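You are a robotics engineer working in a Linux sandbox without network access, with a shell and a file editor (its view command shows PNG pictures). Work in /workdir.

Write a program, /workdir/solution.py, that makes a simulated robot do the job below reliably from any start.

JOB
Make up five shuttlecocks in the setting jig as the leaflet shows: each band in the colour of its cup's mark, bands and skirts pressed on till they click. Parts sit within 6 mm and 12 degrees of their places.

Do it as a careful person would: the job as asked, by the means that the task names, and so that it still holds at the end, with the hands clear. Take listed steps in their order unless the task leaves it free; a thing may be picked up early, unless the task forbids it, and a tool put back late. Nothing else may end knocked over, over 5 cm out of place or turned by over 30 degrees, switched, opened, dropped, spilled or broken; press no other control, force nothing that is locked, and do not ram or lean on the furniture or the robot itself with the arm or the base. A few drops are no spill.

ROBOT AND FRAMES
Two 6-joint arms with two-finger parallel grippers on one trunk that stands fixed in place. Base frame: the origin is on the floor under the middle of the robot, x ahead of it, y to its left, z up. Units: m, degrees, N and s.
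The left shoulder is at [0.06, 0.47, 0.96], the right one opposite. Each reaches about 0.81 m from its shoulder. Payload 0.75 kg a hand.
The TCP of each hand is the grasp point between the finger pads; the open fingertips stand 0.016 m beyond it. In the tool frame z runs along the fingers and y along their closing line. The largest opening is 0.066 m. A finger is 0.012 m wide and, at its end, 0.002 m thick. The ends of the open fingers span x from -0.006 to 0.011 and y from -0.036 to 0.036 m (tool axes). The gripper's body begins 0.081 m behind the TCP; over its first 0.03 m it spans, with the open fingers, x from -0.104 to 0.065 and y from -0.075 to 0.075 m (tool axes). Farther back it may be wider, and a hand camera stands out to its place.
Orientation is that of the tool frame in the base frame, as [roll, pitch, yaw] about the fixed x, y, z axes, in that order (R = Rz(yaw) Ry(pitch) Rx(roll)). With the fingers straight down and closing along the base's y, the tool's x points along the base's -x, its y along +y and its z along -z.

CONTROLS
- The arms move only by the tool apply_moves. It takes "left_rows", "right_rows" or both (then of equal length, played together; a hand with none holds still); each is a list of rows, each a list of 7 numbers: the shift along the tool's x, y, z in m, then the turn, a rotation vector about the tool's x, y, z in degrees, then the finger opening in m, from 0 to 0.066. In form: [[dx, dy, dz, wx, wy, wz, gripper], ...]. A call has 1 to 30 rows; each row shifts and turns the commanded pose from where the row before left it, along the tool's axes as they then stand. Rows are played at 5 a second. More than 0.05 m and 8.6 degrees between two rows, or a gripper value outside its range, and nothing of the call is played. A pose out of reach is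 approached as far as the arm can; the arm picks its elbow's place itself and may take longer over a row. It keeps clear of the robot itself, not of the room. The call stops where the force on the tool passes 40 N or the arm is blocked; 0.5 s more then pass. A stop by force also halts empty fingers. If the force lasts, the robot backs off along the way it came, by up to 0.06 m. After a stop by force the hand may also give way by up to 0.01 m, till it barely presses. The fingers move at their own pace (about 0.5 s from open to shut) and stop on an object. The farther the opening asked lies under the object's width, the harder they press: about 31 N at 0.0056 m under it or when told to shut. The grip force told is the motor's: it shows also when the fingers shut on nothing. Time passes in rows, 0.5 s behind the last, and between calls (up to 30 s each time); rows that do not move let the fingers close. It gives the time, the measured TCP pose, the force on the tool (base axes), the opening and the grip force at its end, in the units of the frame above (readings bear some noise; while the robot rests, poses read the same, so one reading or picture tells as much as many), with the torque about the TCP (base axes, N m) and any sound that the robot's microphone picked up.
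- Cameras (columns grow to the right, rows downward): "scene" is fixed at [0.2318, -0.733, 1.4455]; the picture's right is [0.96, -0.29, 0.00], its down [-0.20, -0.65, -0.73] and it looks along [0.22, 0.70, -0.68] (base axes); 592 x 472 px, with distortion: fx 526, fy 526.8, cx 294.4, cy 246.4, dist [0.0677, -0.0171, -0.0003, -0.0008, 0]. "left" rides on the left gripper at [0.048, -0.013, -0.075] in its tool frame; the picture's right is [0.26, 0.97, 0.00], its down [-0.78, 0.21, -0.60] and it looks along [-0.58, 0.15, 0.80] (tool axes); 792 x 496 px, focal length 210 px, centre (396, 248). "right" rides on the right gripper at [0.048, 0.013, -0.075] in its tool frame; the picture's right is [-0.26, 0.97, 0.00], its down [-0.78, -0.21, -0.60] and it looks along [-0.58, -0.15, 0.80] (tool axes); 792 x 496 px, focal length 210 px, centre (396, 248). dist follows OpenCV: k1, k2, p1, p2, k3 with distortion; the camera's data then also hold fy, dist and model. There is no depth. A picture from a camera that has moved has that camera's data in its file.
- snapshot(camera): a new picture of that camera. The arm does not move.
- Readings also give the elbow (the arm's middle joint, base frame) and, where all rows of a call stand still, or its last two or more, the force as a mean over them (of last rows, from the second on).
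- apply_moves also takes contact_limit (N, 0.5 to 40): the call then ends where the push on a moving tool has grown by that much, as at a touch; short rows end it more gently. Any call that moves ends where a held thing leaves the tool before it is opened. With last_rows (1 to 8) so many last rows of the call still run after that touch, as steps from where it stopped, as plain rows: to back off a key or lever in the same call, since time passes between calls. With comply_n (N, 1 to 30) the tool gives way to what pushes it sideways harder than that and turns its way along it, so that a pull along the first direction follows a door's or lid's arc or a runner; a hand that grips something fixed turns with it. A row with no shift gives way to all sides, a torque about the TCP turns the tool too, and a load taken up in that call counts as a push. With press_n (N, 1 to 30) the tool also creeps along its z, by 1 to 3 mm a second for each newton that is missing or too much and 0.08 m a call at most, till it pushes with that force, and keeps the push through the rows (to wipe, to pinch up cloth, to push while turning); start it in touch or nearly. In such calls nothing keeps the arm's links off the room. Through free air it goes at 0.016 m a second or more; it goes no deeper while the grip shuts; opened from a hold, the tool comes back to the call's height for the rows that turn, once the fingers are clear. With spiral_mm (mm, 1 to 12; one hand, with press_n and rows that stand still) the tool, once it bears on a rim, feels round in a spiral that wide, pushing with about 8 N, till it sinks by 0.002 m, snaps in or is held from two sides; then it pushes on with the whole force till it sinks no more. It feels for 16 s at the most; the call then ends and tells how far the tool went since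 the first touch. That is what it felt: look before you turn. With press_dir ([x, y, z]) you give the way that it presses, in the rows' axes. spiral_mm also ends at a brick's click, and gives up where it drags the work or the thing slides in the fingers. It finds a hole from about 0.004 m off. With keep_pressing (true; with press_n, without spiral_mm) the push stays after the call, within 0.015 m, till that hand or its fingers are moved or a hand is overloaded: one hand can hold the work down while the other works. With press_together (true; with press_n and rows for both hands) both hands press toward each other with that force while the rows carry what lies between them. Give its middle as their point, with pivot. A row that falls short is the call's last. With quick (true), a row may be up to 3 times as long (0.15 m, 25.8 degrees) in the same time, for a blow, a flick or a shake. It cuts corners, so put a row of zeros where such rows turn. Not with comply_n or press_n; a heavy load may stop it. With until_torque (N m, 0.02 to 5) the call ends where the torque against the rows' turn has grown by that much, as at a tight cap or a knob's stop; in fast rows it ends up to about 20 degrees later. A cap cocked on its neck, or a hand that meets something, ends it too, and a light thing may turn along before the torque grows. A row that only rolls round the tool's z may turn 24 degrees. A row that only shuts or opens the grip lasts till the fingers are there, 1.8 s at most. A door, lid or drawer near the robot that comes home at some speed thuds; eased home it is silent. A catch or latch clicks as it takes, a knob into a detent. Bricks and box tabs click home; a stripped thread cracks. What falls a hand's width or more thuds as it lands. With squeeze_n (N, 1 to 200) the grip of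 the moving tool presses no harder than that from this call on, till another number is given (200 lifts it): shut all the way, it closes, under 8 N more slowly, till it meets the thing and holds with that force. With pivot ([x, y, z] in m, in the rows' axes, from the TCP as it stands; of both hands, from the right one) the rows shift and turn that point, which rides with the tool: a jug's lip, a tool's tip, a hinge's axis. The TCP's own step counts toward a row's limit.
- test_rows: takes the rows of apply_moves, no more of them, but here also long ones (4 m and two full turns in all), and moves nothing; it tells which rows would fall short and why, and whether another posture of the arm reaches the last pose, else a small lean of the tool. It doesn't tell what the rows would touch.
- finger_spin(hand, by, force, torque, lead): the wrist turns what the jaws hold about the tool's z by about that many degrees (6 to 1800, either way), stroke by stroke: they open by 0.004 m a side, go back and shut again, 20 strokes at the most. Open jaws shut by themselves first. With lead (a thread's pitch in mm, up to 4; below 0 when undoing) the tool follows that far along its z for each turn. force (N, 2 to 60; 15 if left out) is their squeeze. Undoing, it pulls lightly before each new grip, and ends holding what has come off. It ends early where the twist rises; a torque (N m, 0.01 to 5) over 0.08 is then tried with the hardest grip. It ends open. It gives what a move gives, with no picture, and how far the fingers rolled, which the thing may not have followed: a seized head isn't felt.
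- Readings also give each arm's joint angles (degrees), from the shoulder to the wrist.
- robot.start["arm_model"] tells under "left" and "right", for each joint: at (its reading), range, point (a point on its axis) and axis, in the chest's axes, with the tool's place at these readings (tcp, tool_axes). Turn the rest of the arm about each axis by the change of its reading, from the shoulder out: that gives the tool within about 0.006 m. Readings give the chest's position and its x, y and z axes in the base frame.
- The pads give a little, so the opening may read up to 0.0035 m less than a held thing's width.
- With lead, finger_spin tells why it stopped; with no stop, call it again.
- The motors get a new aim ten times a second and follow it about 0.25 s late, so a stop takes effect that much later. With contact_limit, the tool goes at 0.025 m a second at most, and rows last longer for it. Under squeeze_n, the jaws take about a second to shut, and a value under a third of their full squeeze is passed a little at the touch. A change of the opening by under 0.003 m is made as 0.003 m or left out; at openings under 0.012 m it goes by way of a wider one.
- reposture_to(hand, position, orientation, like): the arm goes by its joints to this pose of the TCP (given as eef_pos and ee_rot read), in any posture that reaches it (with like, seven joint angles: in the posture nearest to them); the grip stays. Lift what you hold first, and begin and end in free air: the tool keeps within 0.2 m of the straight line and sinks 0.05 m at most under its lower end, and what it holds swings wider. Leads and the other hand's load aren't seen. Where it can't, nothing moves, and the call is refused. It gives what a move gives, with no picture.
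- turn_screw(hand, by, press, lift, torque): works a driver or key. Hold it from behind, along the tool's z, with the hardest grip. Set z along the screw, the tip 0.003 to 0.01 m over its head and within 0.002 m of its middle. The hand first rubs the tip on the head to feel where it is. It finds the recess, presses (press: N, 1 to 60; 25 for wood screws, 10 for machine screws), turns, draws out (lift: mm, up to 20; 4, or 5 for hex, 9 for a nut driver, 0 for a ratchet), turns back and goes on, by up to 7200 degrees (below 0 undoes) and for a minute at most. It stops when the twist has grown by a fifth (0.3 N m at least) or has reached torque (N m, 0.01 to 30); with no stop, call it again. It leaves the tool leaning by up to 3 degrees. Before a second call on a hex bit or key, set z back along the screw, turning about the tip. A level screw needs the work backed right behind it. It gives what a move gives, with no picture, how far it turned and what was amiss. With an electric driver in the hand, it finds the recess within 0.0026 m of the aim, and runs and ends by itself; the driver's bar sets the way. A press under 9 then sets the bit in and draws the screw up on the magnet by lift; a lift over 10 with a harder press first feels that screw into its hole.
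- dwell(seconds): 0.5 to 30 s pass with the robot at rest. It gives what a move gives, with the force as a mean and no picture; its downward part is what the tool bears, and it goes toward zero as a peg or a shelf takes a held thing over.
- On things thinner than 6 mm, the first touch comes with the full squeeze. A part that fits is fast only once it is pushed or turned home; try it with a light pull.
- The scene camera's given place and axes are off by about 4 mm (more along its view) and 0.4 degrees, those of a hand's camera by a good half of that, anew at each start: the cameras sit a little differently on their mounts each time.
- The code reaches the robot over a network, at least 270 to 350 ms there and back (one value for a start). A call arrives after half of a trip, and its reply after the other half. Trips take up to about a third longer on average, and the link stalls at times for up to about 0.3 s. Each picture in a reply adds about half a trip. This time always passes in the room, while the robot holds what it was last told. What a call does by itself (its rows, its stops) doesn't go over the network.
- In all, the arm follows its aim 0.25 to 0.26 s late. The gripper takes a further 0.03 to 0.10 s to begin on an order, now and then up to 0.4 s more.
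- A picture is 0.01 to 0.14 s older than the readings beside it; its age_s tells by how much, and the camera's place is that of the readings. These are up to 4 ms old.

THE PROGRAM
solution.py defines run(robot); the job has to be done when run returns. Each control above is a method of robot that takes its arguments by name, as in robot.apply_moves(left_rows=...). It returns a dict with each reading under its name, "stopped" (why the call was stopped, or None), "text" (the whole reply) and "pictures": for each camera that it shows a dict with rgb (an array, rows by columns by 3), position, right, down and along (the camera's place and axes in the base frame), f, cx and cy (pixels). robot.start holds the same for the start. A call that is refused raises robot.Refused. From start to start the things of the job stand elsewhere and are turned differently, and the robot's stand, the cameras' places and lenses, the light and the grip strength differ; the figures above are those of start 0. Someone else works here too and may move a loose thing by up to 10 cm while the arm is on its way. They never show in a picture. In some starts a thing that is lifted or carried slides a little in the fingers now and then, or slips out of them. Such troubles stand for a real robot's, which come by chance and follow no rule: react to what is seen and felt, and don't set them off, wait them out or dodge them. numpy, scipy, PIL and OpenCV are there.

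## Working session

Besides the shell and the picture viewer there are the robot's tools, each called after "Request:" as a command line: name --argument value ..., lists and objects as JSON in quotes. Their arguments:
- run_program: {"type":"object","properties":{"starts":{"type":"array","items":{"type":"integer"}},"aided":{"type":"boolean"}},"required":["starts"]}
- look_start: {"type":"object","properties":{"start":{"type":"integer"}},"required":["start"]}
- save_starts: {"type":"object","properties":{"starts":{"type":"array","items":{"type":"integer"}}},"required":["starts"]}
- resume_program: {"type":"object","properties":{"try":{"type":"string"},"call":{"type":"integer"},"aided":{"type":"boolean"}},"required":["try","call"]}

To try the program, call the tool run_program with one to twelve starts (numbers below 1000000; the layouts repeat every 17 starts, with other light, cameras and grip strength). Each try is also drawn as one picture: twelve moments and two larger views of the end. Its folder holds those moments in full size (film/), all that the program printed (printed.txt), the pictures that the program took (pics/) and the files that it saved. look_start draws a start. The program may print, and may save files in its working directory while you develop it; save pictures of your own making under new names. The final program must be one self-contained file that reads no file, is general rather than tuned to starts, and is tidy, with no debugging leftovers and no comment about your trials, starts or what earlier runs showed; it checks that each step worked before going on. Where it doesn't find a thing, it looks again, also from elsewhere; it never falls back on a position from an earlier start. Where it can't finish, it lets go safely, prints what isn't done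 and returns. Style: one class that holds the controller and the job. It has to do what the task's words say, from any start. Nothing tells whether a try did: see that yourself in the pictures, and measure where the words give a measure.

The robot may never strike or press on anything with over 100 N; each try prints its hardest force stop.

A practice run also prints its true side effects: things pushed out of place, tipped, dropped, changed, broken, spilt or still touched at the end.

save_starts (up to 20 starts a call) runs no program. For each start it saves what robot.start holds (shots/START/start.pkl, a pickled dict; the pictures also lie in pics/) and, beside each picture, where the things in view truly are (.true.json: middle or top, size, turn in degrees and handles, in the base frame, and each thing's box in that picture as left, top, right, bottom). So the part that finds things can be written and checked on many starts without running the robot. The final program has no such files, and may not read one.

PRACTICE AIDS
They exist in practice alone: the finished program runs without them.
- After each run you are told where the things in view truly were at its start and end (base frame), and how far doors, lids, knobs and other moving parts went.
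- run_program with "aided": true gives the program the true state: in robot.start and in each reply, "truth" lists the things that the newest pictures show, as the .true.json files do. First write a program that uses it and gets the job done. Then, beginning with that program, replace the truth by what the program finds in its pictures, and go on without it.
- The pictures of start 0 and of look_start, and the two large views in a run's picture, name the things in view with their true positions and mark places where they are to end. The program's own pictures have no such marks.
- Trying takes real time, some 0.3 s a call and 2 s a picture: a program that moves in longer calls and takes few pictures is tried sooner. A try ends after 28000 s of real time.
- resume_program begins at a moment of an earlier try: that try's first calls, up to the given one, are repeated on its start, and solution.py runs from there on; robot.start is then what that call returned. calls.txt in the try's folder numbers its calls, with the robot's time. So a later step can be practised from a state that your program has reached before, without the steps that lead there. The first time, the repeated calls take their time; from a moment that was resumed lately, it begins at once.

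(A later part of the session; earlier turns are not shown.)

```bash
cd /workdir && cat src/c_vision.py src/d_plan.py
```

```text
# ---------------------------------------------------------------- pictures

def develop(picture, table=None):
    """Turns a picture into a pinhole view with soft colour layers; table is the table's hue, if it is known."""
    focal = np.array([picture['f'], picture.get('fy', picture['f'])])
    centre = np.array([picture['cx'], picture['cy']]) - .5
    rgb = np.asarray(picture['rgb'], np.float32)
    if 'dist' in picture:
        lens = np.array([[focal[0], 0, centre[0]], [0, focal[1], centre[1]], [0, 0, 1]])
        rgb = cv2.undistort(rgb, lens, np.array(picture['dist'], float))
    rgb = cv2.GaussianBlur(rgb, (0, 0), .8)
    red, green, blue = cv2.split(np.log(rgb + 4))
    first, second = green - red, blue - green
    bare = (first - second > .25) & (first > 0) & (second < .1) & (rgb[..., 1] > 45)
    if table is not None:
        bare &= np.hypot(first - table[0], second - table[1]) < .15
    if bare.sum() > 3000:
        table = [float(np.median(channel[bare][::7])) for channel in (first, second, rgb[..., 1])]
    table = table or [.29, -.24, 120.]
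    first, second = first - table[0], second - table[1]
    light = np.maximum(np.maximum(rgb[..., 0], rgb[..., 1]), rgb[..., 2]) / table[2]
    lit, dim = (np.clip((light - least) / .15, 0, 1) for least in (.25, .1))
    maps = {name: np.clip(2 - 2 / stray * cv2.magnitude(first - a, second - b), 0, 1) * (dim if name in COLOURS else lit)
            for name, (a, b, stray) in HUES.items()}
    maps['mark'] = np.maximum(np.maximum(maps['red'], maps['green']), maps['blue'])
    maps['tan'] = np.maximum(maps['tan'], (rgb[..., 0] > 238) & (rgb[..., 2] < rgb[..., 1] - 12) & (maps['orange'] < .5))
    maps['cork'] = np.minimum(maps['pale'] + maps['tan'] + (rgb.min(2) > 225), 1)
    maps['white'] = (maps['cork'] - maps['tan']) * np.clip((light - .7) / .25, 0, 1)
    maps['dark'] = np.clip((.65 - light) / .15, 0, 1)
    maps['thread'] = np.minimum(light / 2, 1)
    return SimpleNamespace(rgb=rgb, layers=np.array([np.uint8(255 * maps[name]) for name in LAYERS]), table=table,
                           focal=focal, centre=centre, clear=np.pad(np.ones(np.subtract(light.shape, 2), np.uint8), 1))


def project(view, points):
    """The pixels of points that are given in the camera's frame."""
    return points[..., :2] / np.maximum(points[..., 2:], 1.) * view.focal + view.centre


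def fill_hull(mask, pixels, value=1):
    corners = cv2.convexHull(np.round(np.clip(pixels, -9000, 9000) * 8).astype(np.int32))
    cv2.fillConvexPoly(mask, corners, value, cv2.LINE_8, 3)


def covered(view, clouds):
    """A view in which nothing is looked for within the hulls of these sets of points."""
    mask = np.zeros_like(view.clear)
    for points in clouds:
        points = apply(inverse(view.pose), points)
        if points[:, 2].max() > 5:
            fill_hull(mask, project(view, points[points[:, 2] > 5]))
    return SimpleNamespace(**{**vars(view), 'clear': view.clear & ~cv2.dilate(mask, np.ones((5, 5), np.uint8))})


def cells(view, pixels):
    return tuple(np.clip(pixels[..., 1 - axis] + .5, 0, view.clear.shape[axis] - 1).astype(int) for axis in (0, 1))


def visible(view, pixels):
    return view.clear[cells(view, pixels)]


def share(view, pixels, layers):
    """How far the pixels belong to the given layers; zero outside the picture and where it is covered."""
    row, column = cells(view, pixels)
    return abs((layers >= len(LAYERS)) - view.layers[layers % len(LAYERS), row, column] / 255) * view.clear[row, column]


def pixels_of(view, points):
    """The pixels of points that are given in the station's frame."""
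    return project(view, apply(inverse(view.pose), points))


def sample(image, pixels):
    return cv2.remap(image, pixels.astype(np.float32), None, cv2.INTER_LINEAR, borderMode=cv2.BORDER_REPLICATE)


def pixel_motion(view, frame, points):
    """The pixels of points that ride on a frame, and how they move when that frame is nudged."""
    seen = apply(frame, points)
    depth = np.maximum(seen[:, 2], 1.)[:, None, None]
    shift = (frame[:2, :3] - seen[:, :2, None] / depth * frame[2, :3]) * view.focal[:, None] / depth
    return project(view, seen), np.concatenate([shift, np.cross(points[:, None], shift)], 2)


def edge_set(view, frame, points, along, inside, outside, depth=50., slop=.1, shaded=0):
    """Describes the edge points that lie in the picture; seen along an edge, its inside is to the right.

    depth tells how far the inside colour goes on and slop how well the edge is known, both in mm. shaded is 1
    where shadows may fall outside the edge, and -1 where they may lie inside it.
    """
    pixels, motion = pixel_motion(view, frame, points)
    distance = apply(frame, points)[:, 2]
    keep = (distance > 20) & (abs(pixels - view.centre) < view.centre + 20).all(1)
    normal = unit(np.einsum('nij,nj->ni', motion[:, :, :3], along)[:, ::-1] * (1, -1))
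    scale = view.focal[0] / np.maximum(distance, 1)
    fields = dict(inside=inside, outside=outside, depth=depth * scale, sigma=np.hypot(.6, slop * scale), shaded=shaded)
    return SimpleNamespace(points=points[keep], pixels=pixels[keep], motion=motion[keep], normal=normal[keep],
                           **{name: np.broadcast_to(value, keep.shape)[keep] for name, value in fields.items()})


def margins(edges, most=2.5):
    """How far to both sides of the edges their colours are judged."""
    rings = np.isin(edges.outside, [layer(colour) for colour in COLOURS])
    return np.where(rings, edges.depth + 1.5, np.clip(edges.depth, 1.5, most))[:, None] * edges.normal


def agreement(view, pixels, out, inside, outside):
    """How well the colours either side of the pixels suit an edge.

    A cork also stands out by being brighter, a thread is brighter than both its sides, and a band is a line of colour.
    """
    inner, outer = share(view, pixels - out, inside), share(view, pixels + out, outside)
    lines, bright = inside == outside, np.isin(inside, [layer('cork'), layer('tan')])
    if not (lines | bright).any():
        return inner * outer
    within, upon, without = (share(view, pixels + side * out, layer('thread')) for side in (-1, 0, 1))
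    thread = np.clip(12 * (upon - np.maximum(within, without)), 0, 1)
    band = share(view, pixels, inside) * (1 - outer) * (1 - inner / 2)
    cork = inner * np.maximum(outer, np.clip(9.3 - 10 * without / (within + 1e-3), 0, 1))
    return np.select([inside == layer('thread'), lines, bright], [thread, band, cork], inner * outer) * (within * without > 0)


def find_edges(view, edges, reach):
    """How many pixels outward each edge truly lies, and whether it was found."""
    rings = (edges.inside == edges.outside) & (edges.inside != layer('thread'))
    reach += int(edges.depth[rings].max(initial=0))
    steps = np.arange(-reach - 4, reach + 4.1, .5)
    line = edges.pixels[:, None] + steps[:, None] * edges.normal[:, None]
    aside = edges.normal[:, None, ::-1] * (1., -1.)
    each, index = np.arange(len(line)), np.arange(8, len(steps) - 8)
    match = agreement(view, line[:, index], margins(edges)[:, None], edges.inside[:, None], edges.outside[:, None])
    nearest = index[(match - .01 * abs(steps[index])).argmax(1)]
    match = match * (abs(index - nearest[:, None]) < 10)
    at = np.clip(np.round(match @ index / np.maximum(match.sum(1), 1e-6)).astype(int), index[0], index[-1])
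    found = match[each, at - index[0]] > .4
    if rings.all():
        near = abs(steps - steps[at, None]) <= edges.depth[:, None] + 2
        colour = sample(view.layers[edges.inside[0]], line) * near
        return colour @ steps / (colour.sum(1) + 1e-6), found & (visible(view, line) >= near).all(1)
    colours = sample(view.rgb, line) + sample(view.rgb, line + aside) + sample(view.rgb, line - aside)
    within, without = colours[each, at - 5], colours[each, at + 5]
    shadow = unit(np.where(edges.shaded[:, None] > 0, without, within)) * abs(edges.shaded[:, None])
    contrast = without - within
    contrast = contrast - shadow * (contrast * shadow).sum(1, keepdims=True)
    level = np.einsum('nsc,nc->ns', colours, contrast)
    slope = np.pad(level[:, 4:] - level[:, :-4], ((0, 0), (2, 2)))
    threads, level = edges.inside == layer('thread'), colours.sum(2)
    slope[threads, 3:-3] = (2 * level[:, 3:-3] - level[:, 6:] - level[:, :-6])[threads]
    at = np.where(abs(np.arange(len(steps)) - at[:, None]) <= 4, slope, -np.inf).argmax(1)
    before, peak, after = slope[each, at - 1], slope[each, at], slope[each, at + 1]
    found &= (peak >= before) & (peak >= after) & (edges.depth > 3)
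    return steps[at] + np.clip(.25 * (before - after) / np.minimum(before - 2 * peak + after, -1e-6), -.5, .5), found


def rough_fit(sights, doubt, outline):
    """Searches the likely nudges of a frame for the one that puts the right colours on both sides of its edges."""
    random = np.random.default_rng(0)
    step, scatter, weight = np.zeros(6), doubt, inverse(doubt)
    for count, margin in ((2500, 10), (800, 7), (600, 5), (500, 4), (500, 3)):
        sets = [outline(view, frame @ nudge(step)) for view, frame in sights]
        motion = np.concatenate([edges.motion for edges in sets] or [[]])
        if not len(motion) or np.percentile(np.einsum('nij,jk,nik->n', motion, doubt, motion), 80) ** .5 < .6 * margin:
            continue
        some = slice(None, None, 1 + len(motion) // 350)
        tries = random.standard_normal((count, 6)) @ np.linalg.cholesky(scatter).T
        tries[0] = 0
        score = -.5 * ((tries + step) @ weight * (tries + step)).sum(1)
        for (view, _), edges in zip(sights, sets):
            pixels = edges.pixels[some] + np.tensordot(tries, edges.motion[some], (1, 2))
            score += agreement(view, pixels, margins(edges, margin)[some], edges.inside[some], edges.outside[some]).sum(1)
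        best = tries[np.argsort(-score)[:25]]
        step, scatter = step + best[0], (best - best[0]).T @ (best - best[0]) / len(best) + .003 * doubt
    return step


def fit(sights, doubt, outline):
    """Finds the nudge that lays an outline onto pictures, and the doubt that is left about it.

    Each sight is a view together with the pose that the outline's frame is believed to have in its camera.
    """
    step, weight = rough_fit(sights, doubt, outline), inverse(doubt)
    for reach in (5, 3, 2, 2):
        table = []
        for view, frame in sights:
            edges = outline(view, frame @ nudge(step))
            if len(edges.pixels) >= 5:
                offset, found = find_edges(view, edges, reach)
                rows = np.c_[np.einsum('ni,nij->nj', edges.normal, edges.motion), offset] / edges.sigma[:, None]
                table.append(np.c_[rows, found, visible(view, edges.pixels) * (found | (edges.depth > 3))])
        if not table:
            return SimpleNamespace(step=np.zeros(6), doubt=doubt, hits=0, shown=0, quality=0.)
        table, change = np.concatenate(table), np.zeros(6)
        rows, (offset, found, shown) = table[:, :6], table[:, 6:].T
        for width in (reach, reach, 1.5, 1., .8, .8):
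            trust = found / (1 + ((offset - rows @ change) / width) ** 2)
            known = rows.T @ (rows * trust[:, None]) + weight
            change = np.linalg.solve(known, rows.T @ (trust * offset) - weight @ step)
        step = step + change
    hits = found @ (abs(offset - rows @ change) < 1.5)
    return SimpleNamespace(step=step, doubt=inverse(known), hits=int(hits), shown=int(shown.sum()), quality=hits / (shown.sum() + 5))


def likeness(views, outline, places, margin=2.5):
    """For poses that lie close together: how much of the outline is borne out."""
    borne, shown = np.zeros((2, len(places)))
    for view in views:
        frames = inverse(view.pose) @ places
        edges = outline(view, frames[len(frames) // 2])
        pixels, out = project(view, apply(frames, edges.points)), margins(edges, margin)
        borne += agreement(view, pixels, out, edges.inside, edges.outside).sum(1)
        shown += (visible(view, pixels + out) & visible(view, pixels - out)).sum(1)
    return borne / (.6 * shown + .4 * shown.max() + 10)


def filling(views, kind, colour, places):
    """By how much the views speak for a part's colours being all over it at each pose, from -1 to 1.

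    Pale pixels speak for nothing where the station is pale anyway. A cork shows its colours only on their own sides.
    """
    votes, count = np.zeros(len(places)), 1e-6
    for name, profile in KINDS[kind].fills.items():
        points = circles(profile, 32 if kind == 'band' else 14)
        outward = unit(points * UP if name == 'tan' else (points - KINDS[kind].bulk * UP) * (1, 1, .7))
        for view in views:
            pixels, sight = project(view, apply(inverse(view.pose) @ places, points)), view.pose[:3, 3] - places[0, :3, 3]
            weight = view.focal[0] / length(sight) * ((outward @ (unit(sight) @ places[0, :3, :3]) > .15) | (kind != 'cork'))
            vote = 2 * share(view, pixels, layer(name or colour)) - visible(view, pixels)
            if name in ('white', 'pale'):
                vote = np.minimum(vote, view.plain[cells(view, pixels)])
            votes, count = votes + vote @ weight, count + weight.sum()
    return votes / count


def station_outline(tool):
    """The station's edges as they ride on a frame whose pose in the station is believed to be tool."""
    def outline(view, frame):
        eye = tool @ inverse(frame)
        ends = [project(view, apply(inverse(eye), STATION_EDGES[:, :3] + STATION_EDGES[:, [5, 4, 4]] * (way, -way, 0)))
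                for way in (1, -1)]
        table = STATION_EDGES[np.arange(len(STATION_EDGES)) * .618034 % 1 < length(ends[0] - ends[1]) / 5]
        facing = ((eye[:2, 3] - table[:, :2]) * table[:, 4:6]).sum(1) > 0
        side = facing & (table[:, 2] != table[:, 3])
        points = np.c_[table[:, :2], np.where(facing, table[:, 3], table[:, 2])]
        out = np.c_[table[:, 4:6], np.zeros(len(table))]
        slant = length(np.cross(unit(eye[:3, 3] - points), out))
        return edge_set(view, frame, apply(inverse(tool), points), np.cross(out, UP) @ tool[:3, :3], table[:, 7].astype(int),
                        table[:, 8].astype(int), table[:, 6] * slant, np.where(side, 1., .3), np.where(side, -1, 1))
    return outline


def finger_outline(opening):
    points, along = [], []
    for side in (1, -1):
        for start, end, count in FINGER_EDGES:
            points += list((np.linspace(start, end, count) + (0, opening / 2, 0)) * (1, side, 1))
            along += count * [np.subtract(start, end) * (1, side, 1) * side]
    return lambda view, frame: edge_set(view, frame, np.array(points), np.array(along), layer('dark'), layer('not dark'))


def part_outline(kind, colour=None, floor=-1.):
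    """The edges and lines that a part shows above a height, as they ride on its own frame."""
    model = KINDS[kind]
    pieces = [(circles(profile), depth) for depth, profile in model.pieces]

    def outline(view, frame):
        hulls, rows, eye = [], [], inverse(frame)[:3, 3]
        for points, depth in pieces:
            pixels = project(view, apply(frame, points))
            order = cv2.convexHull(pixels.astype(np.float32), returnPoints=False)[:, 0]
            order = np.r_[order, order[0]]
            hulls.append((points[order], pixels[order], depth))
        for points, pixels, depth in hulls:
            walked = np.r_[0, np.cumsum(length(np.diff(pixels, axis=0)) + 1e-6)]
            stops = np.linspace(0, walked[-1], int(np.clip(walked[-1] / 2.5, 4, 120)), endpoint=False)
            spots = np.transpose([np.interp(stops, walked, column) for column in points.T])
            keep, seen = spots[:, 2] > floor, project(view, apply(frame, spots))
            for _, corners, _ in hulls:
                if corners is not pixels:
                    normals = unit(np.diff(corners, axis=0)[:, ::-1] * (1, -1))
                    keep &= (seen @ normals.T - (corners[1:] * normals).sum(1)).max(1) > 3
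            along = np.diff(points, axis=0)[np.searchsorted(walked, stops, 'right') - 1]
            look = layer(model.colour), layer('not ' + model.colour), depth, model.slop, 0
            rows.append(np.c_[spots, along, np.tile(look, (len(spots), 1))][keep])
        for radius, height, inside, outside, *look in model.rings:
            sight = eye - height * UP
            if inside == 'tan' and unit(sight)[2] < .25 or inside == 'thread' and length(sight) > view.focal[0]:
                continue
            spots = circles([(radius, height)], int(np.clip(3.5 * abs(radius) * view.focal[0] / length(sight), 4, 72)))
            if inside == 'thread':
                below, above = (length((spots + (eye - spots) * (level - height) / max(sight[2], 1))[:, :2]) < within
                                for within, level in VANES)
                spots = spots[below == above]
            look = layer(inside or colour), layer(outside or colour), *look
            rows.append(np.c_[spots, np.sign(radius) * np.cross(spots, UP), np.tile(look, (len(spots), 1))])
        rows = np.concatenate(rows)
        return edge_set(view, frame, rows[:, :3], rows[:, 3:6], *rows[:, 6:8].T.astype(int), *rows[:, 8:].T)
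    return outline


# ---------------------------------------------------------------- heights, grasps and postures

CELL = 2
GROUND = lattice(np.arange(-160, 700, CELL), np.arange(-720, 720, CELL), 0).reshape(-1, 1440 // CELL, 3)
# The arms work within these joint angles, well away from their stops and from a straight elbow or wrist.
LOWEST, HIGHEST = np.array([(-130, -20, 27, -100, 22, -160), (130, 79.5, 138, 100, 118, 160)]) * DEG
# No command goes past these.
STOPS = np.array([(-170, -40, 20, -170, 21.5, -170), (170, 81, 150, 170, 122, 170)]) * DEG
# The travel that the shoulder has to have left for pressing.
RESERVE = 3 * DEG
SPINS = pose(axes=about_z(np.arange(0, 360, 12) * DEG))
# Prices weigh one way of doing a thing against another: one more putting down, and coming within a margin of a thing.
RELAY_PRICE = 4.
MARGINS = ((2, np.inf), (6, 3), (12, 1))


def under(points):
    """The cells of a height map that lie under points."""
    return tuple(np.clip((points[..., axis] - GROUND[0, 0, axis]) / CELL + .5, 0, GROUND.shape[axis] - 1).astype(int)
                 for axis in (0, 1))


def heaped(heights, clouds):
    heights = heights.copy()
    for points in clouds:
        np.maximum.at(heights, under(points), points[:, 2])
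    return heights


def widened(image, by):
    return cv2.dilate(image, cv2.getStructuringElement(cv2.MORPH_ELLIPSE, (2 * (by // CELL) + 1,) * 2))


def with_margins(heights):
    return [widened(heights, margin) for margin, _ in MARGINS]


def gap(heights, points):
    return (points[..., 2] - heights[under(points)]).min(-1)


def station_heights():
    heights = np.zeros(GROUND.shape[:2], np.float32)
    for middle, half, top, *_ in PLATES:
        heights[(abs(GROUND[..., :2] - middle) <= half).all(-1)] = top + 2
    return heaped(heights, [CUP + (*cup, 0) for cup in CUPS]
                  + [kind.holder + (*seat, 0) for kind in KINDS.values() for seat in kind.seats])


def in_jig(kind, cup):
    return pose((*CUPS[cup], KINDS[kind].fitted))


def seats_for(kind):
    return [pose((*seat, KINDS[kind].seated)) for seat in KINDS[kind].seats]


def body(part):
    return apply(part.pose, KINDS[part.kind].shape)


def middle(part):
    return apply(part.pose, KINDS[part.kind].bulk * UP)


def resting(heights, kind, spots, axes):
    """The poses of a part that is turned this way and let down with its middle over each spot."""
    places = pose(np.c_[spots, np.zeros(len(spots))], axes) @ pose(-KINDS[kind].bulk * UP)
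    return lifted(places, -gap(heights, apply(places, KINDS[kind].shape[::7])))


def sits(part, place):
    """Whether a part is at a place, by a good margin."""
    half = KINDS[part.kind].height / 2 * UP
    return length(apply(part.pose, half) - apply(place, half)) < 4.2 and tilt_of(inverse(place) @ part.pose) < 10 * DEG


def settled(heights, seats, kind, place):
    """Rounds a measured pose off to a seat or to standing upright, where it is close to that."""
    centre = place @ pose(KINDS[kind].bulk * UP)
    if tilt_of(place) > (12 if kind == 'band' else 6) * DEG:
        return place
    seats = [seat for seat in seats if apart(seat, centre) < 2.5]
    upright = seats[0] if seats else resting(heights, kind, centre[None, :2, 3], np.eye(3))[0]
    return upright if abs(upright[2, 3] - place[2, 3]) < 4 else place


def wobble(height, axes, shifts, turns):
    """The doubt about a part that may be shifted and turned along these axes about a point of its own axis."""
    effect = np.kron(np.eye(2), axes)
    effect[:3] += np.cross(height * UP, effect[3:], axisb=0, axisc=0)
    return effect @ spread(shifts, np.multiply(turns, DEG)) @ effect.T


def contact(degrees, height, depth, width, opening, shift=0., aside=0., steepest=35):
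    """A way for the fingers to meet a part across its axis, with the tool leaning from that axis by so many degrees.

    They meet it at a height of its axis, at a depth along the tool, and come in from aside; held is its pose in the tool.
    """
    tilt, aside = degrees * DEG, aside if degrees < 0 else -aside
    held = pose((FINGERTIPS[0] + shift * np.sin(tilt), 0, depth)) @ inverse(pose(height * UP, about_y(np.pi - tilt)))
    hand = np.r_[hand_shape(opening), hand_shape(min(width + 9, OPEN))[:2 * len(FINGER)] + aside * held[:3, 0]]
    return SimpleNamespace(held=held, height=height, width=width, opening=opening, aside=aside, hand=hand,
                           price=min((degrees / 30) ** 2, 1.1 + abs(degrees) / 100), fits=abs(degrees) < steepest)


def grasp(kind, degrees):
    """Where a part is held: near its top, or at its foot if the tool comes from that end."""
    if kind == 'cork':
        return contact(degrees, 20.5, 13, 24, 38, shift=3) if abs(degrees) < 35 else contact(degrees, 14, 10, 25, 44)
    if kind == 'band':
        return contact(degrees, 3.4 + 2.2 * abs(np.sin(degrees * DEG)), 13, 26.5, 38, shift=4)
    if abs(degrees) > 110:
        return contact(degrees, 10, 10, 29, 50) if kind == 'skirt' else contact(degrees, 11, 10, 35, 52)
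    if kind == 'skirt':
        return contact(degrees, 64, 7, 61, OPEN, aside=17 * (abs(degrees) < 50), steepest=45)
    return contact(degrees, 62, 11, 16, 40, steepest=50)


TILTS = [0] + [side * degrees for degrees in (8, 15, 21, 27, 33, 40, 48, 56, 63, 72, 85, 100, 120, 135, 150) for side in (1, -1)]
GRASPS = {kind: [grasp(kind, degrees) for degrees in TILTS if kind != 'band' or abs(degrees) < 90] for kind in KINDS}
# A lying cone can also be taken by its neck, which stands clear of the table.
GRASPS['cone'] += [contact(degrees, 33, 12, 7, 20) for degrees in TILTS if 50 < abs(degrees) < 125]
# The fingertips press a band on its upper edge, and a skirt from within its rim.
PRESSES = {'band': [contact(degrees, 5.7, 16, 14, 23) for degrees in TILTS if abs(degrees) < 50],
           'skirt': [contact(degrees, 67, -4, 15, 40) for degrees in TILTS if abs(degrees) < 50]}


def strain(joints):
    """How awkward postures are, such as with the wrist low over the robot's base; infinite where an arm isn't to go."""
    room = np.minimum(joints - LOWEST, HIGHEST - joints).min(-1)
    _, _, elbow, roll, _, spin = np.moveaxis(joints / DEG, -1, 0)
    price = (28 / elbow) ** 4 + (roll / 50) ** 2 + (spin / 90) ** 2 + .4 * np.exp(-abs(room) / (4 * DEG))
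    wrist = forward(joints) @ (0, 0, -HAND, 1)
    return np.where(room > 0, price + 8 * ((wrist[..., 0] < 175) & (wrist[..., 2] < 5)), np.inf)


FULL_JIG = [apply(in_jig(kind, cup), KINDS[kind].shape) for kind, cup in STEPS]
```

```bash
cd /workdir && cat src/e_core.py src/z_run.py
```

```text
# ---------------------------------------------------------------- the controller and the job

# What lies between an arm's readings and its true pose: joint offsets, sag, slack, a nudge of its base, one of its tool.
OFFSETS, SAG, SLACK, BASE, TOOL = (slice(first, first + 6) for first in range(0, 30, 6))
ARM_DOUBT = spread(np.array([1.5, 1, 1, 3.5, 2.5, 2, 0, .4, .5, .3, .4, 0, .05, .08, .08, .2, .25, .1]) * DEG,
                   [12, 12, 6, .4 * DEG, .4 * DEG, DEG, 1, 1, 1, .2 * DEG, .2 * DEG, 0])
# How far a joint's command has to lead it, by: nothing, the weight on it, the way it moves, that way times the weight.
LEAD = np.array([(0, 0, .15, 0), (0, -.82, .33, .36), (0, -.75, .48, 0),
                 (0, -.3, .13, 0), (0, -.1, .22, 0), (0, 0, .17, 0)]) * DEG
LEAD_SIGMA = np.array([(.03, 0, .05, 0), (.2, .2, .15, .15), (.2, .25, .15, .15),
                       (.08, .2, .06, 0), (.08, .15, .08, .05), (.05, 0, .08, 0)]) * DEG
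STILL = np.array([.03, .03, .04, .1, .07, .3]) * DEG
STIFFNESS = np.array([40, 265, 220, 120, 120, 50]) * 1000.
HARD = 9
# How much of its outline has to be found for a part to count as seen: anywhere, where it was put, or where it was.
SURE, LIKELY, FAINT = .4, .3, .2
# Where a part is tried, one after the other, until it goes in.
NUDGES = [(0, 0), (0, 0), (1.4, 0), (-1.4, 0), (0, 1.4), (0, -1.4)]
# The effort after which a step is given up: a move counts 1, a setback 3, and finding no way 10.
PATIENCE = 45
# The spots that a survey looks at, and the hand's height for each.
SURVEY = [(20, 380, 200), (170, 370, 200), (150, 170, 240), (0, 185, 130), (0, 75, 130),
          (0, -105, 120), (0, -230, 120), (170, -70, 240), (230, -330, 240), (20, -380, 200)]


def lead_terms(joints, way):
    weight = weight_on(joints)
    return np.stack([np.ones_like(weight), weight, way, way * abs(weight)], -1)


class ShuttleJob:
    def __init__(self, robot):
        self.robot = robot
        self.arms = [SimpleNamespace(name=name, side=side, errors=np.zeros(30), doubt=ARM_DOUBT, camera=HAND_CAMERA[name], table=None,
                                     joints=None, opening=OPEN, load=None, view=None, parked=False, adrift=False, lead=LEAD.copy(),
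                                     lead_doubt=np.array([spread(row) for row in LEAD_SIGMA])) for side, name in enumerate(SHOULDER)]
        self.station = pose((0, 0, TABLE_HEIGHT))
        self.ground = station_heights()
        self.leaflet = None
        self.marks = []
        self.parts = []
        self.failures = []
        self.refusals = Counter()
        self.clicked = self.popped = False
        self.note(robot.start)
        for arm in self.arms:
            arm.command = forward(arm.joints)

    # ------------------------------------------------------------ where the hands truly are

    def note(self, reply):
        """Takes over the readings of a reply."""
        self.clicked |= bool(re.search(r'heard:.*(snap|click)', reply['text']))
        self.popped |= bool(re.search(r'heard:.*pop', reply['text']))
        for arm in self.arms:
            axes = Rotation.from_euler('xyz', reply[arm.name + '_ee_rot'], degrees=True).as_matrix()
            joints = backward(pose(np.array(reply[arm.name + '_eef_pos']) * 1000 - SHOULDER[arm.name], axes))
            if arm.joints is not None:
                kept = np.ones(30)
                kept[SLACK] = np.exp(-length(joints - arm.joints) / (60 * DEG))
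                arm.errors, arm.doubt = arm.errors * kept, arm.doubt * np.outer(kept, kept) + ARM_DOUBT * (1 - kept ** 2)
            arm.joints, arm.width = joints, reply[arm.name + '_width'] * 1000
        return reply

    def base(self, arm, errors):
        return inverse(self.station) @ pose(SHOULDER[arm.name]) @ nudge(errors[BASE])

    def tool(self, arm, joints=None, errors=None):
        """The tool's true pose in the station, by default for the present readings."""
        joints, errors = arm.joints if joints is None else joints, arm.errors if errors is None else errors
        links = joints + errors[OFFSETS] + errors[SLACK] + errors[SAG] * weight_on(joints)
        return self.base(arm, errors) @ forward(links) @ nudge(errors[TOOL])

    def joints_for(self, arm, tool):
        """The readings at which the tool truly has a pose."""
        errors = arm.errors
        links = backward(inverse(self.base(arm, errors)) @ tool @ inverse(nudge(errors[TOOL])))
        joints = links - errors[OFFSETS] - errors[SLACK]
        return joints - errors[SAG] * weight_on(joints)

    def snapshot(self, arm):
        """A view from a hand's camera, with the fingers marked as covering it."""
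        view = develop(self.robot.snapshot(camera=arm.name)['pictures'][arm.name], arm.table)
        arm.table, view.pose = view.table, self.tool(arm) @ arm.camera
        return covered(view, [apply(self.tool(arm), hull) for hull in hand_hulls(arm.width)])

    def scene(self):
        picture = self.robot.snapshot(camera='scene')['pictures']['scene']
        view = develop(picture)
        axes = np.transpose([picture[axis] for axis in ('right', 'down', 'along')])
        view.pose = inverse(self.station) @ pose(np.array(picture['position']) * 1000, axes)
        return view

    def look(self, arm):
        """Takes a picture and learns from the station's edges in it where the hand truly is."""
        view, tool = self.snapshot(arm), self.tool(arm)
        effect = np.array([between(np.eye(4), inverse(self.tool(arm, errors=arm.errors + 1e-4 * change)) @ tool)
                           for change in np.eye(30)]).T / 1e-4
        doubt = effect @ arm.doubt @ effect.T + spread([.15] * 3, [.07 * DEG] * 3)
        if arm.load:
            arm.load.pose = tool @ arm.held
        bare = covered(view, [body(part)[::5] for part in self.parts])
        match = fit([(bare, inverse(arm.camera))], doubt, station_outline(tool))
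        view.placed = match.hits >= 40 and match.quality > .2
        if view.placed:
            gain = arm.doubt @ effect.T @ inverse(doubt)
            arm.doubt = arm.doubt - gain @ (doubt - match.doubt) @ gain.T
            arm.errors = arm.errors + gain @ match.step
            view.pose = self.tool(arm) @ arm.camera
        arm.view = view
        return view

    def calibrate_camera(self, arm):
        """Finds how the camera sits on the hand from the open fingers in its picture."""
        view = develop(self.robot.snapshot(camera=arm.name)['pictures'][arm.name])
        frame = inverse(HAND_CAMERA[arm.name])
        match = fit([(view, frame)], spread([2.5] * 3, [.2 * DEG] * 3), finger_outline(arm.width))
        if match.quality > .5:
            arm.camera = inverse(frame @ nudge(match.step))
        return match.quality > .5

    # ------------------------------------------------------------ moving

    def reposture(self, arm, command):
        """Goes to a commanded pose through free air; afterwards the arm's command is known for certain."""
        position = (command[:3, 3] + SHOULDER[arm.name]) / 1000
        angles = Rotation.from_matrix(command[:3, :3]).as_euler('xyz', degrees=True)
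        with suppress(self.robot.Refused):
            self.note(self.robot.reposture_to(hand=arm.name, position=position.tolist(), orientation=angles.tolist()))
            arm.command, arm.adrift = command, False

    def play(self, arm, commands, **options):
        """Sends commanded poses as rows; tells whether all of them were played."""
        rows = []
        for command in commands:
            step = between(np.eye(4), inverse(arm.command) @ command)
            for pieces in range(int(max(length(step[:3]) / 48, length(step[3:]) / (8.4 * DEG))) + 1, 0, -1):
                step = between(np.eye(4), inverse(arm.command) @ command) / pieces
                shift, degrees = step[:3].round(1), (step[3:] / DEG).round(2)
                rows.append([*(shift / 1000).tolist(), *degrees.tolist(), arm.opening / 1000])
                arm.command = arm.command @ nudge(np.r_[shift, degrees * DEG])
        for first in range(0, len(rows), 30):
            reply = self.note(self.robot.apply_moves(**{arm.name + '_rows': rows[first:first + 30]}, **options))
            if reply['stopped'] or 'approached as far' in reply['text']:
                arm.command, arm.adrift = forward(arm.joints), True
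                return False
        return True

    def aim_for(self, arm, joints, way):
        """The commanded joints that bring the true ones to a place as they move this way."""
        return np.clip(joints + (lead_terms(joints, way) * arm.lead).sum(-1), *STOPS)

    def learn_lead(self, arm, way, moved):
        """Refines the friction and droop of the joints that have just moved through free air."""
        terms, lead = lead_terms(arm.joints, way), backward(arm.command) - arm.joints
        for joint in np.flatnonzero(moved):
            doubt = arm.lead_doubt[joint] + spread(LEAD_SIGMA[joint] * .06)
            scatter = terms[joint] @ doubt @ terms[joint] + (.12 * DEG) ** 2
            surprise = np.clip(lead[joint] - terms[joint] @ arm.lead[joint], -2 * scatter ** .5, 2 * scatter ** .5)
            gain = doubt @ terms[joint] / scatter
            arm.lead[joint] += gain * surprise
            arm.lead_doubt[joint] = doubt - np.outer(gain, gain) * scatter

    def ramp(self, arm, aim, stride):
        """Commands that lead evenly from the present one to these commanded joints."""
        count = int(length(between(arm.command, forward(aim))[:3]) / stride) + 1
        return list(forward(np.linspace(backward(arm.command), aim, count + 1)[1:]))

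    def line(self, arm, start, goal):
        """The joints along a straight line between two true poses."""
        steps = np.linspace(0, 1, 12)[:, None] * between(start, goal)
        tools = pose(start[:3, 3] + steps[:, :3], Rotation.from_rotvec(steps[:, 3:]).as_matrix() @ start[:3, :3])
        return np.clip(self.joints_for(arm, tools), *STOPS)

    def follow(self, arm, legs, pace):
        """Moves through free air along lines of joints, slowly near their ends and by pace mm a row between."""
        path, ways, arm.trim = [], [], np.zeros(3)
        for leg in legs:
            strides = np.maximum(length(np.diff(forward(leg)[:, :3, 3], axis=0)), 220 * abs(np.diff(leg, axis=0)).max(1))
            walked, stops = np.r_[0, np.cumsum(strides + 1e-6)], [0]
            first, last = 1 if leg is legs[0] else 6, .5 if leg is legs[-1] else 5
            while stops[-1] < walked[-1]:
                stops.append(stops[-1] + min(pace, first + stops[-1], last + (walked[-1] - stops[-1]) / 2))
            path += list(np.transpose([np.interp(stops[1:], walked, joint) for joint in leg.T]))
            change = leg[-1] - leg[0]
            ways += [np.sign(change) * (abs(change) > STILL)] * (len(stops) - 1)
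        commands = list(forward(self.aim_for(arm, np.array(path), np.array(ways))))
        wind_up = self.ramp(arm, self.aim_for(arm, arm.joints, ways[0] * (0, .7, .6, 0, .3, 0)), 2.5)
        done = self.play(arm, wind_up + commands + commands[-1:])
        if done and not arm.adrift:
            self.learn_lead(arm, ways[-1], abs(change) > .5 * DEG)
        return done

    def move(self, arm, goal, pace=4.):
        return self.follow(arm, [self.line(arm, self.tool(arm), goal)], pace)

    def travel(self, arm, goal):
        """Rises as far as it takes to clear all things, swings across by the joints and comes straight down."""
        start, heights, shape = self.tool(arm), widened(self.heights(arm.load), 14), hand_shape(max(arm.width, arm.opening))
        if arm.load:
            shape = np.r_[shape, apply(arm.held, KINDS[arm.load.kind].shape[::3])]
        for level in range(0, 450, 8):
            high = [lifted(end, max(level - end[2, 3], 0)) for end in (start, goal)]
            across = np.linspace(*np.clip(self.joints_for(arm, np.array(high)), *STOPS), 40)
            if gap(heights, apply(self.tool(arm, across), shape)).min() > 12:
                break
        rise = [self.line(arm, start, high[0])] if level > start[2, 3] else []
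        fall = [self.line(arm, high[1], goal)] if level > goal[2, 3] else []
        return self.follow(arm, rise + [across] + fall, 30)

    def push_step(self, arm, goal, push=0.):
        """A small step toward a true pose, with so many newtons downward on top of it.

        In a hard push shoulder and elbow both lean downward: set against each other, they would read as a great force.
        """
        start, joints = self.tool(arm), self.joints_for(arm, pose(arm.trim * (push < HARD)) @ goal)
        way = np.sign(joints - arm.joints) * (abs(joints - arm.joints) > 2 * STILL)
        if push >= HARD:
            way[1:3] = 1, .5
        lever = (forward(joints + 1e-4 * np.eye(6)) - forward(joints))[:, 2, 3] / 1e-4
        commands = self.ramp(arm, self.aim_for(arm, joints - push * lever / STIFFNESS, way), 1.5)
        done = self.play(arm, commands + 2 * commands[-1:])
        if apart(start, self.tool(arm)) < .3:
            arm.trim = np.clip(arm.trim + between(self.tool(arm), goal)[:3] * (.6, .6, 0), -1.2, 1.2)
        return done

    def descend(self, arm, goal, gate, within):
        """Comes down to gate mm above a pose in small steps, each of which also works off the sideways error."""
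        for _ in range(7):
            tool = self.tool(arm)
            above = tool[2, 3] - goal[2, 3]
            if above < gate + 1.2 and apart(tool, goal) < within:
                break
            if not self.push_step(arm, lifted(goal, np.clip(above - .3, gate - .7, max(gate, above - 2.5)))):
                return False
        return True

    def grip(self, arm, opening):
        arm.opening = min(opening, OPEN)
        return self.play(arm, [arm.command] * 2)

    def lookout(self, arm, bearing, reach, height, tilt):
        """A pose from the shoulder, facing inward by a bearing, in which the hand's camera overlooks the table."""
        heading = about_z(-np.sign(SHOULDER[arm.name][1]) * bearing)
        return pose(heading @ (reach, 0, TABLE_HEIGHT + height - SHOULDER[arm.name][2]), heading @ about_y(np.pi - tilt))

    def park(self, arm):
        """Takes an arm out of the other one's way, high and clear of the work."""
        command = self.lookout(arm, 12 * DEG, 330, 230, 10 * DEG)
        if not (self.travel(arm, self.tool(arm, backward(command))) or self.travel(arm, self.tool(arm, backward(command)))):
            raise RuntimeError(f'the {arm.name} arm is blocked')
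        self.reposture(arm, command)
        arm.parked = True

    def use(self, arm):
        """Leaves the table to one arm."""
        for other in self.arms:
            if other is not arm and not other.parked:
                self.park(other)
        arm.parked = False


def run(robot):
    job = ShuttleJob(robot)
    try:
        job.work()
    except (RuntimeError, robot.Refused) as error:
        print(f'Giving up: {error}')
    finally:
        job.finish()
```

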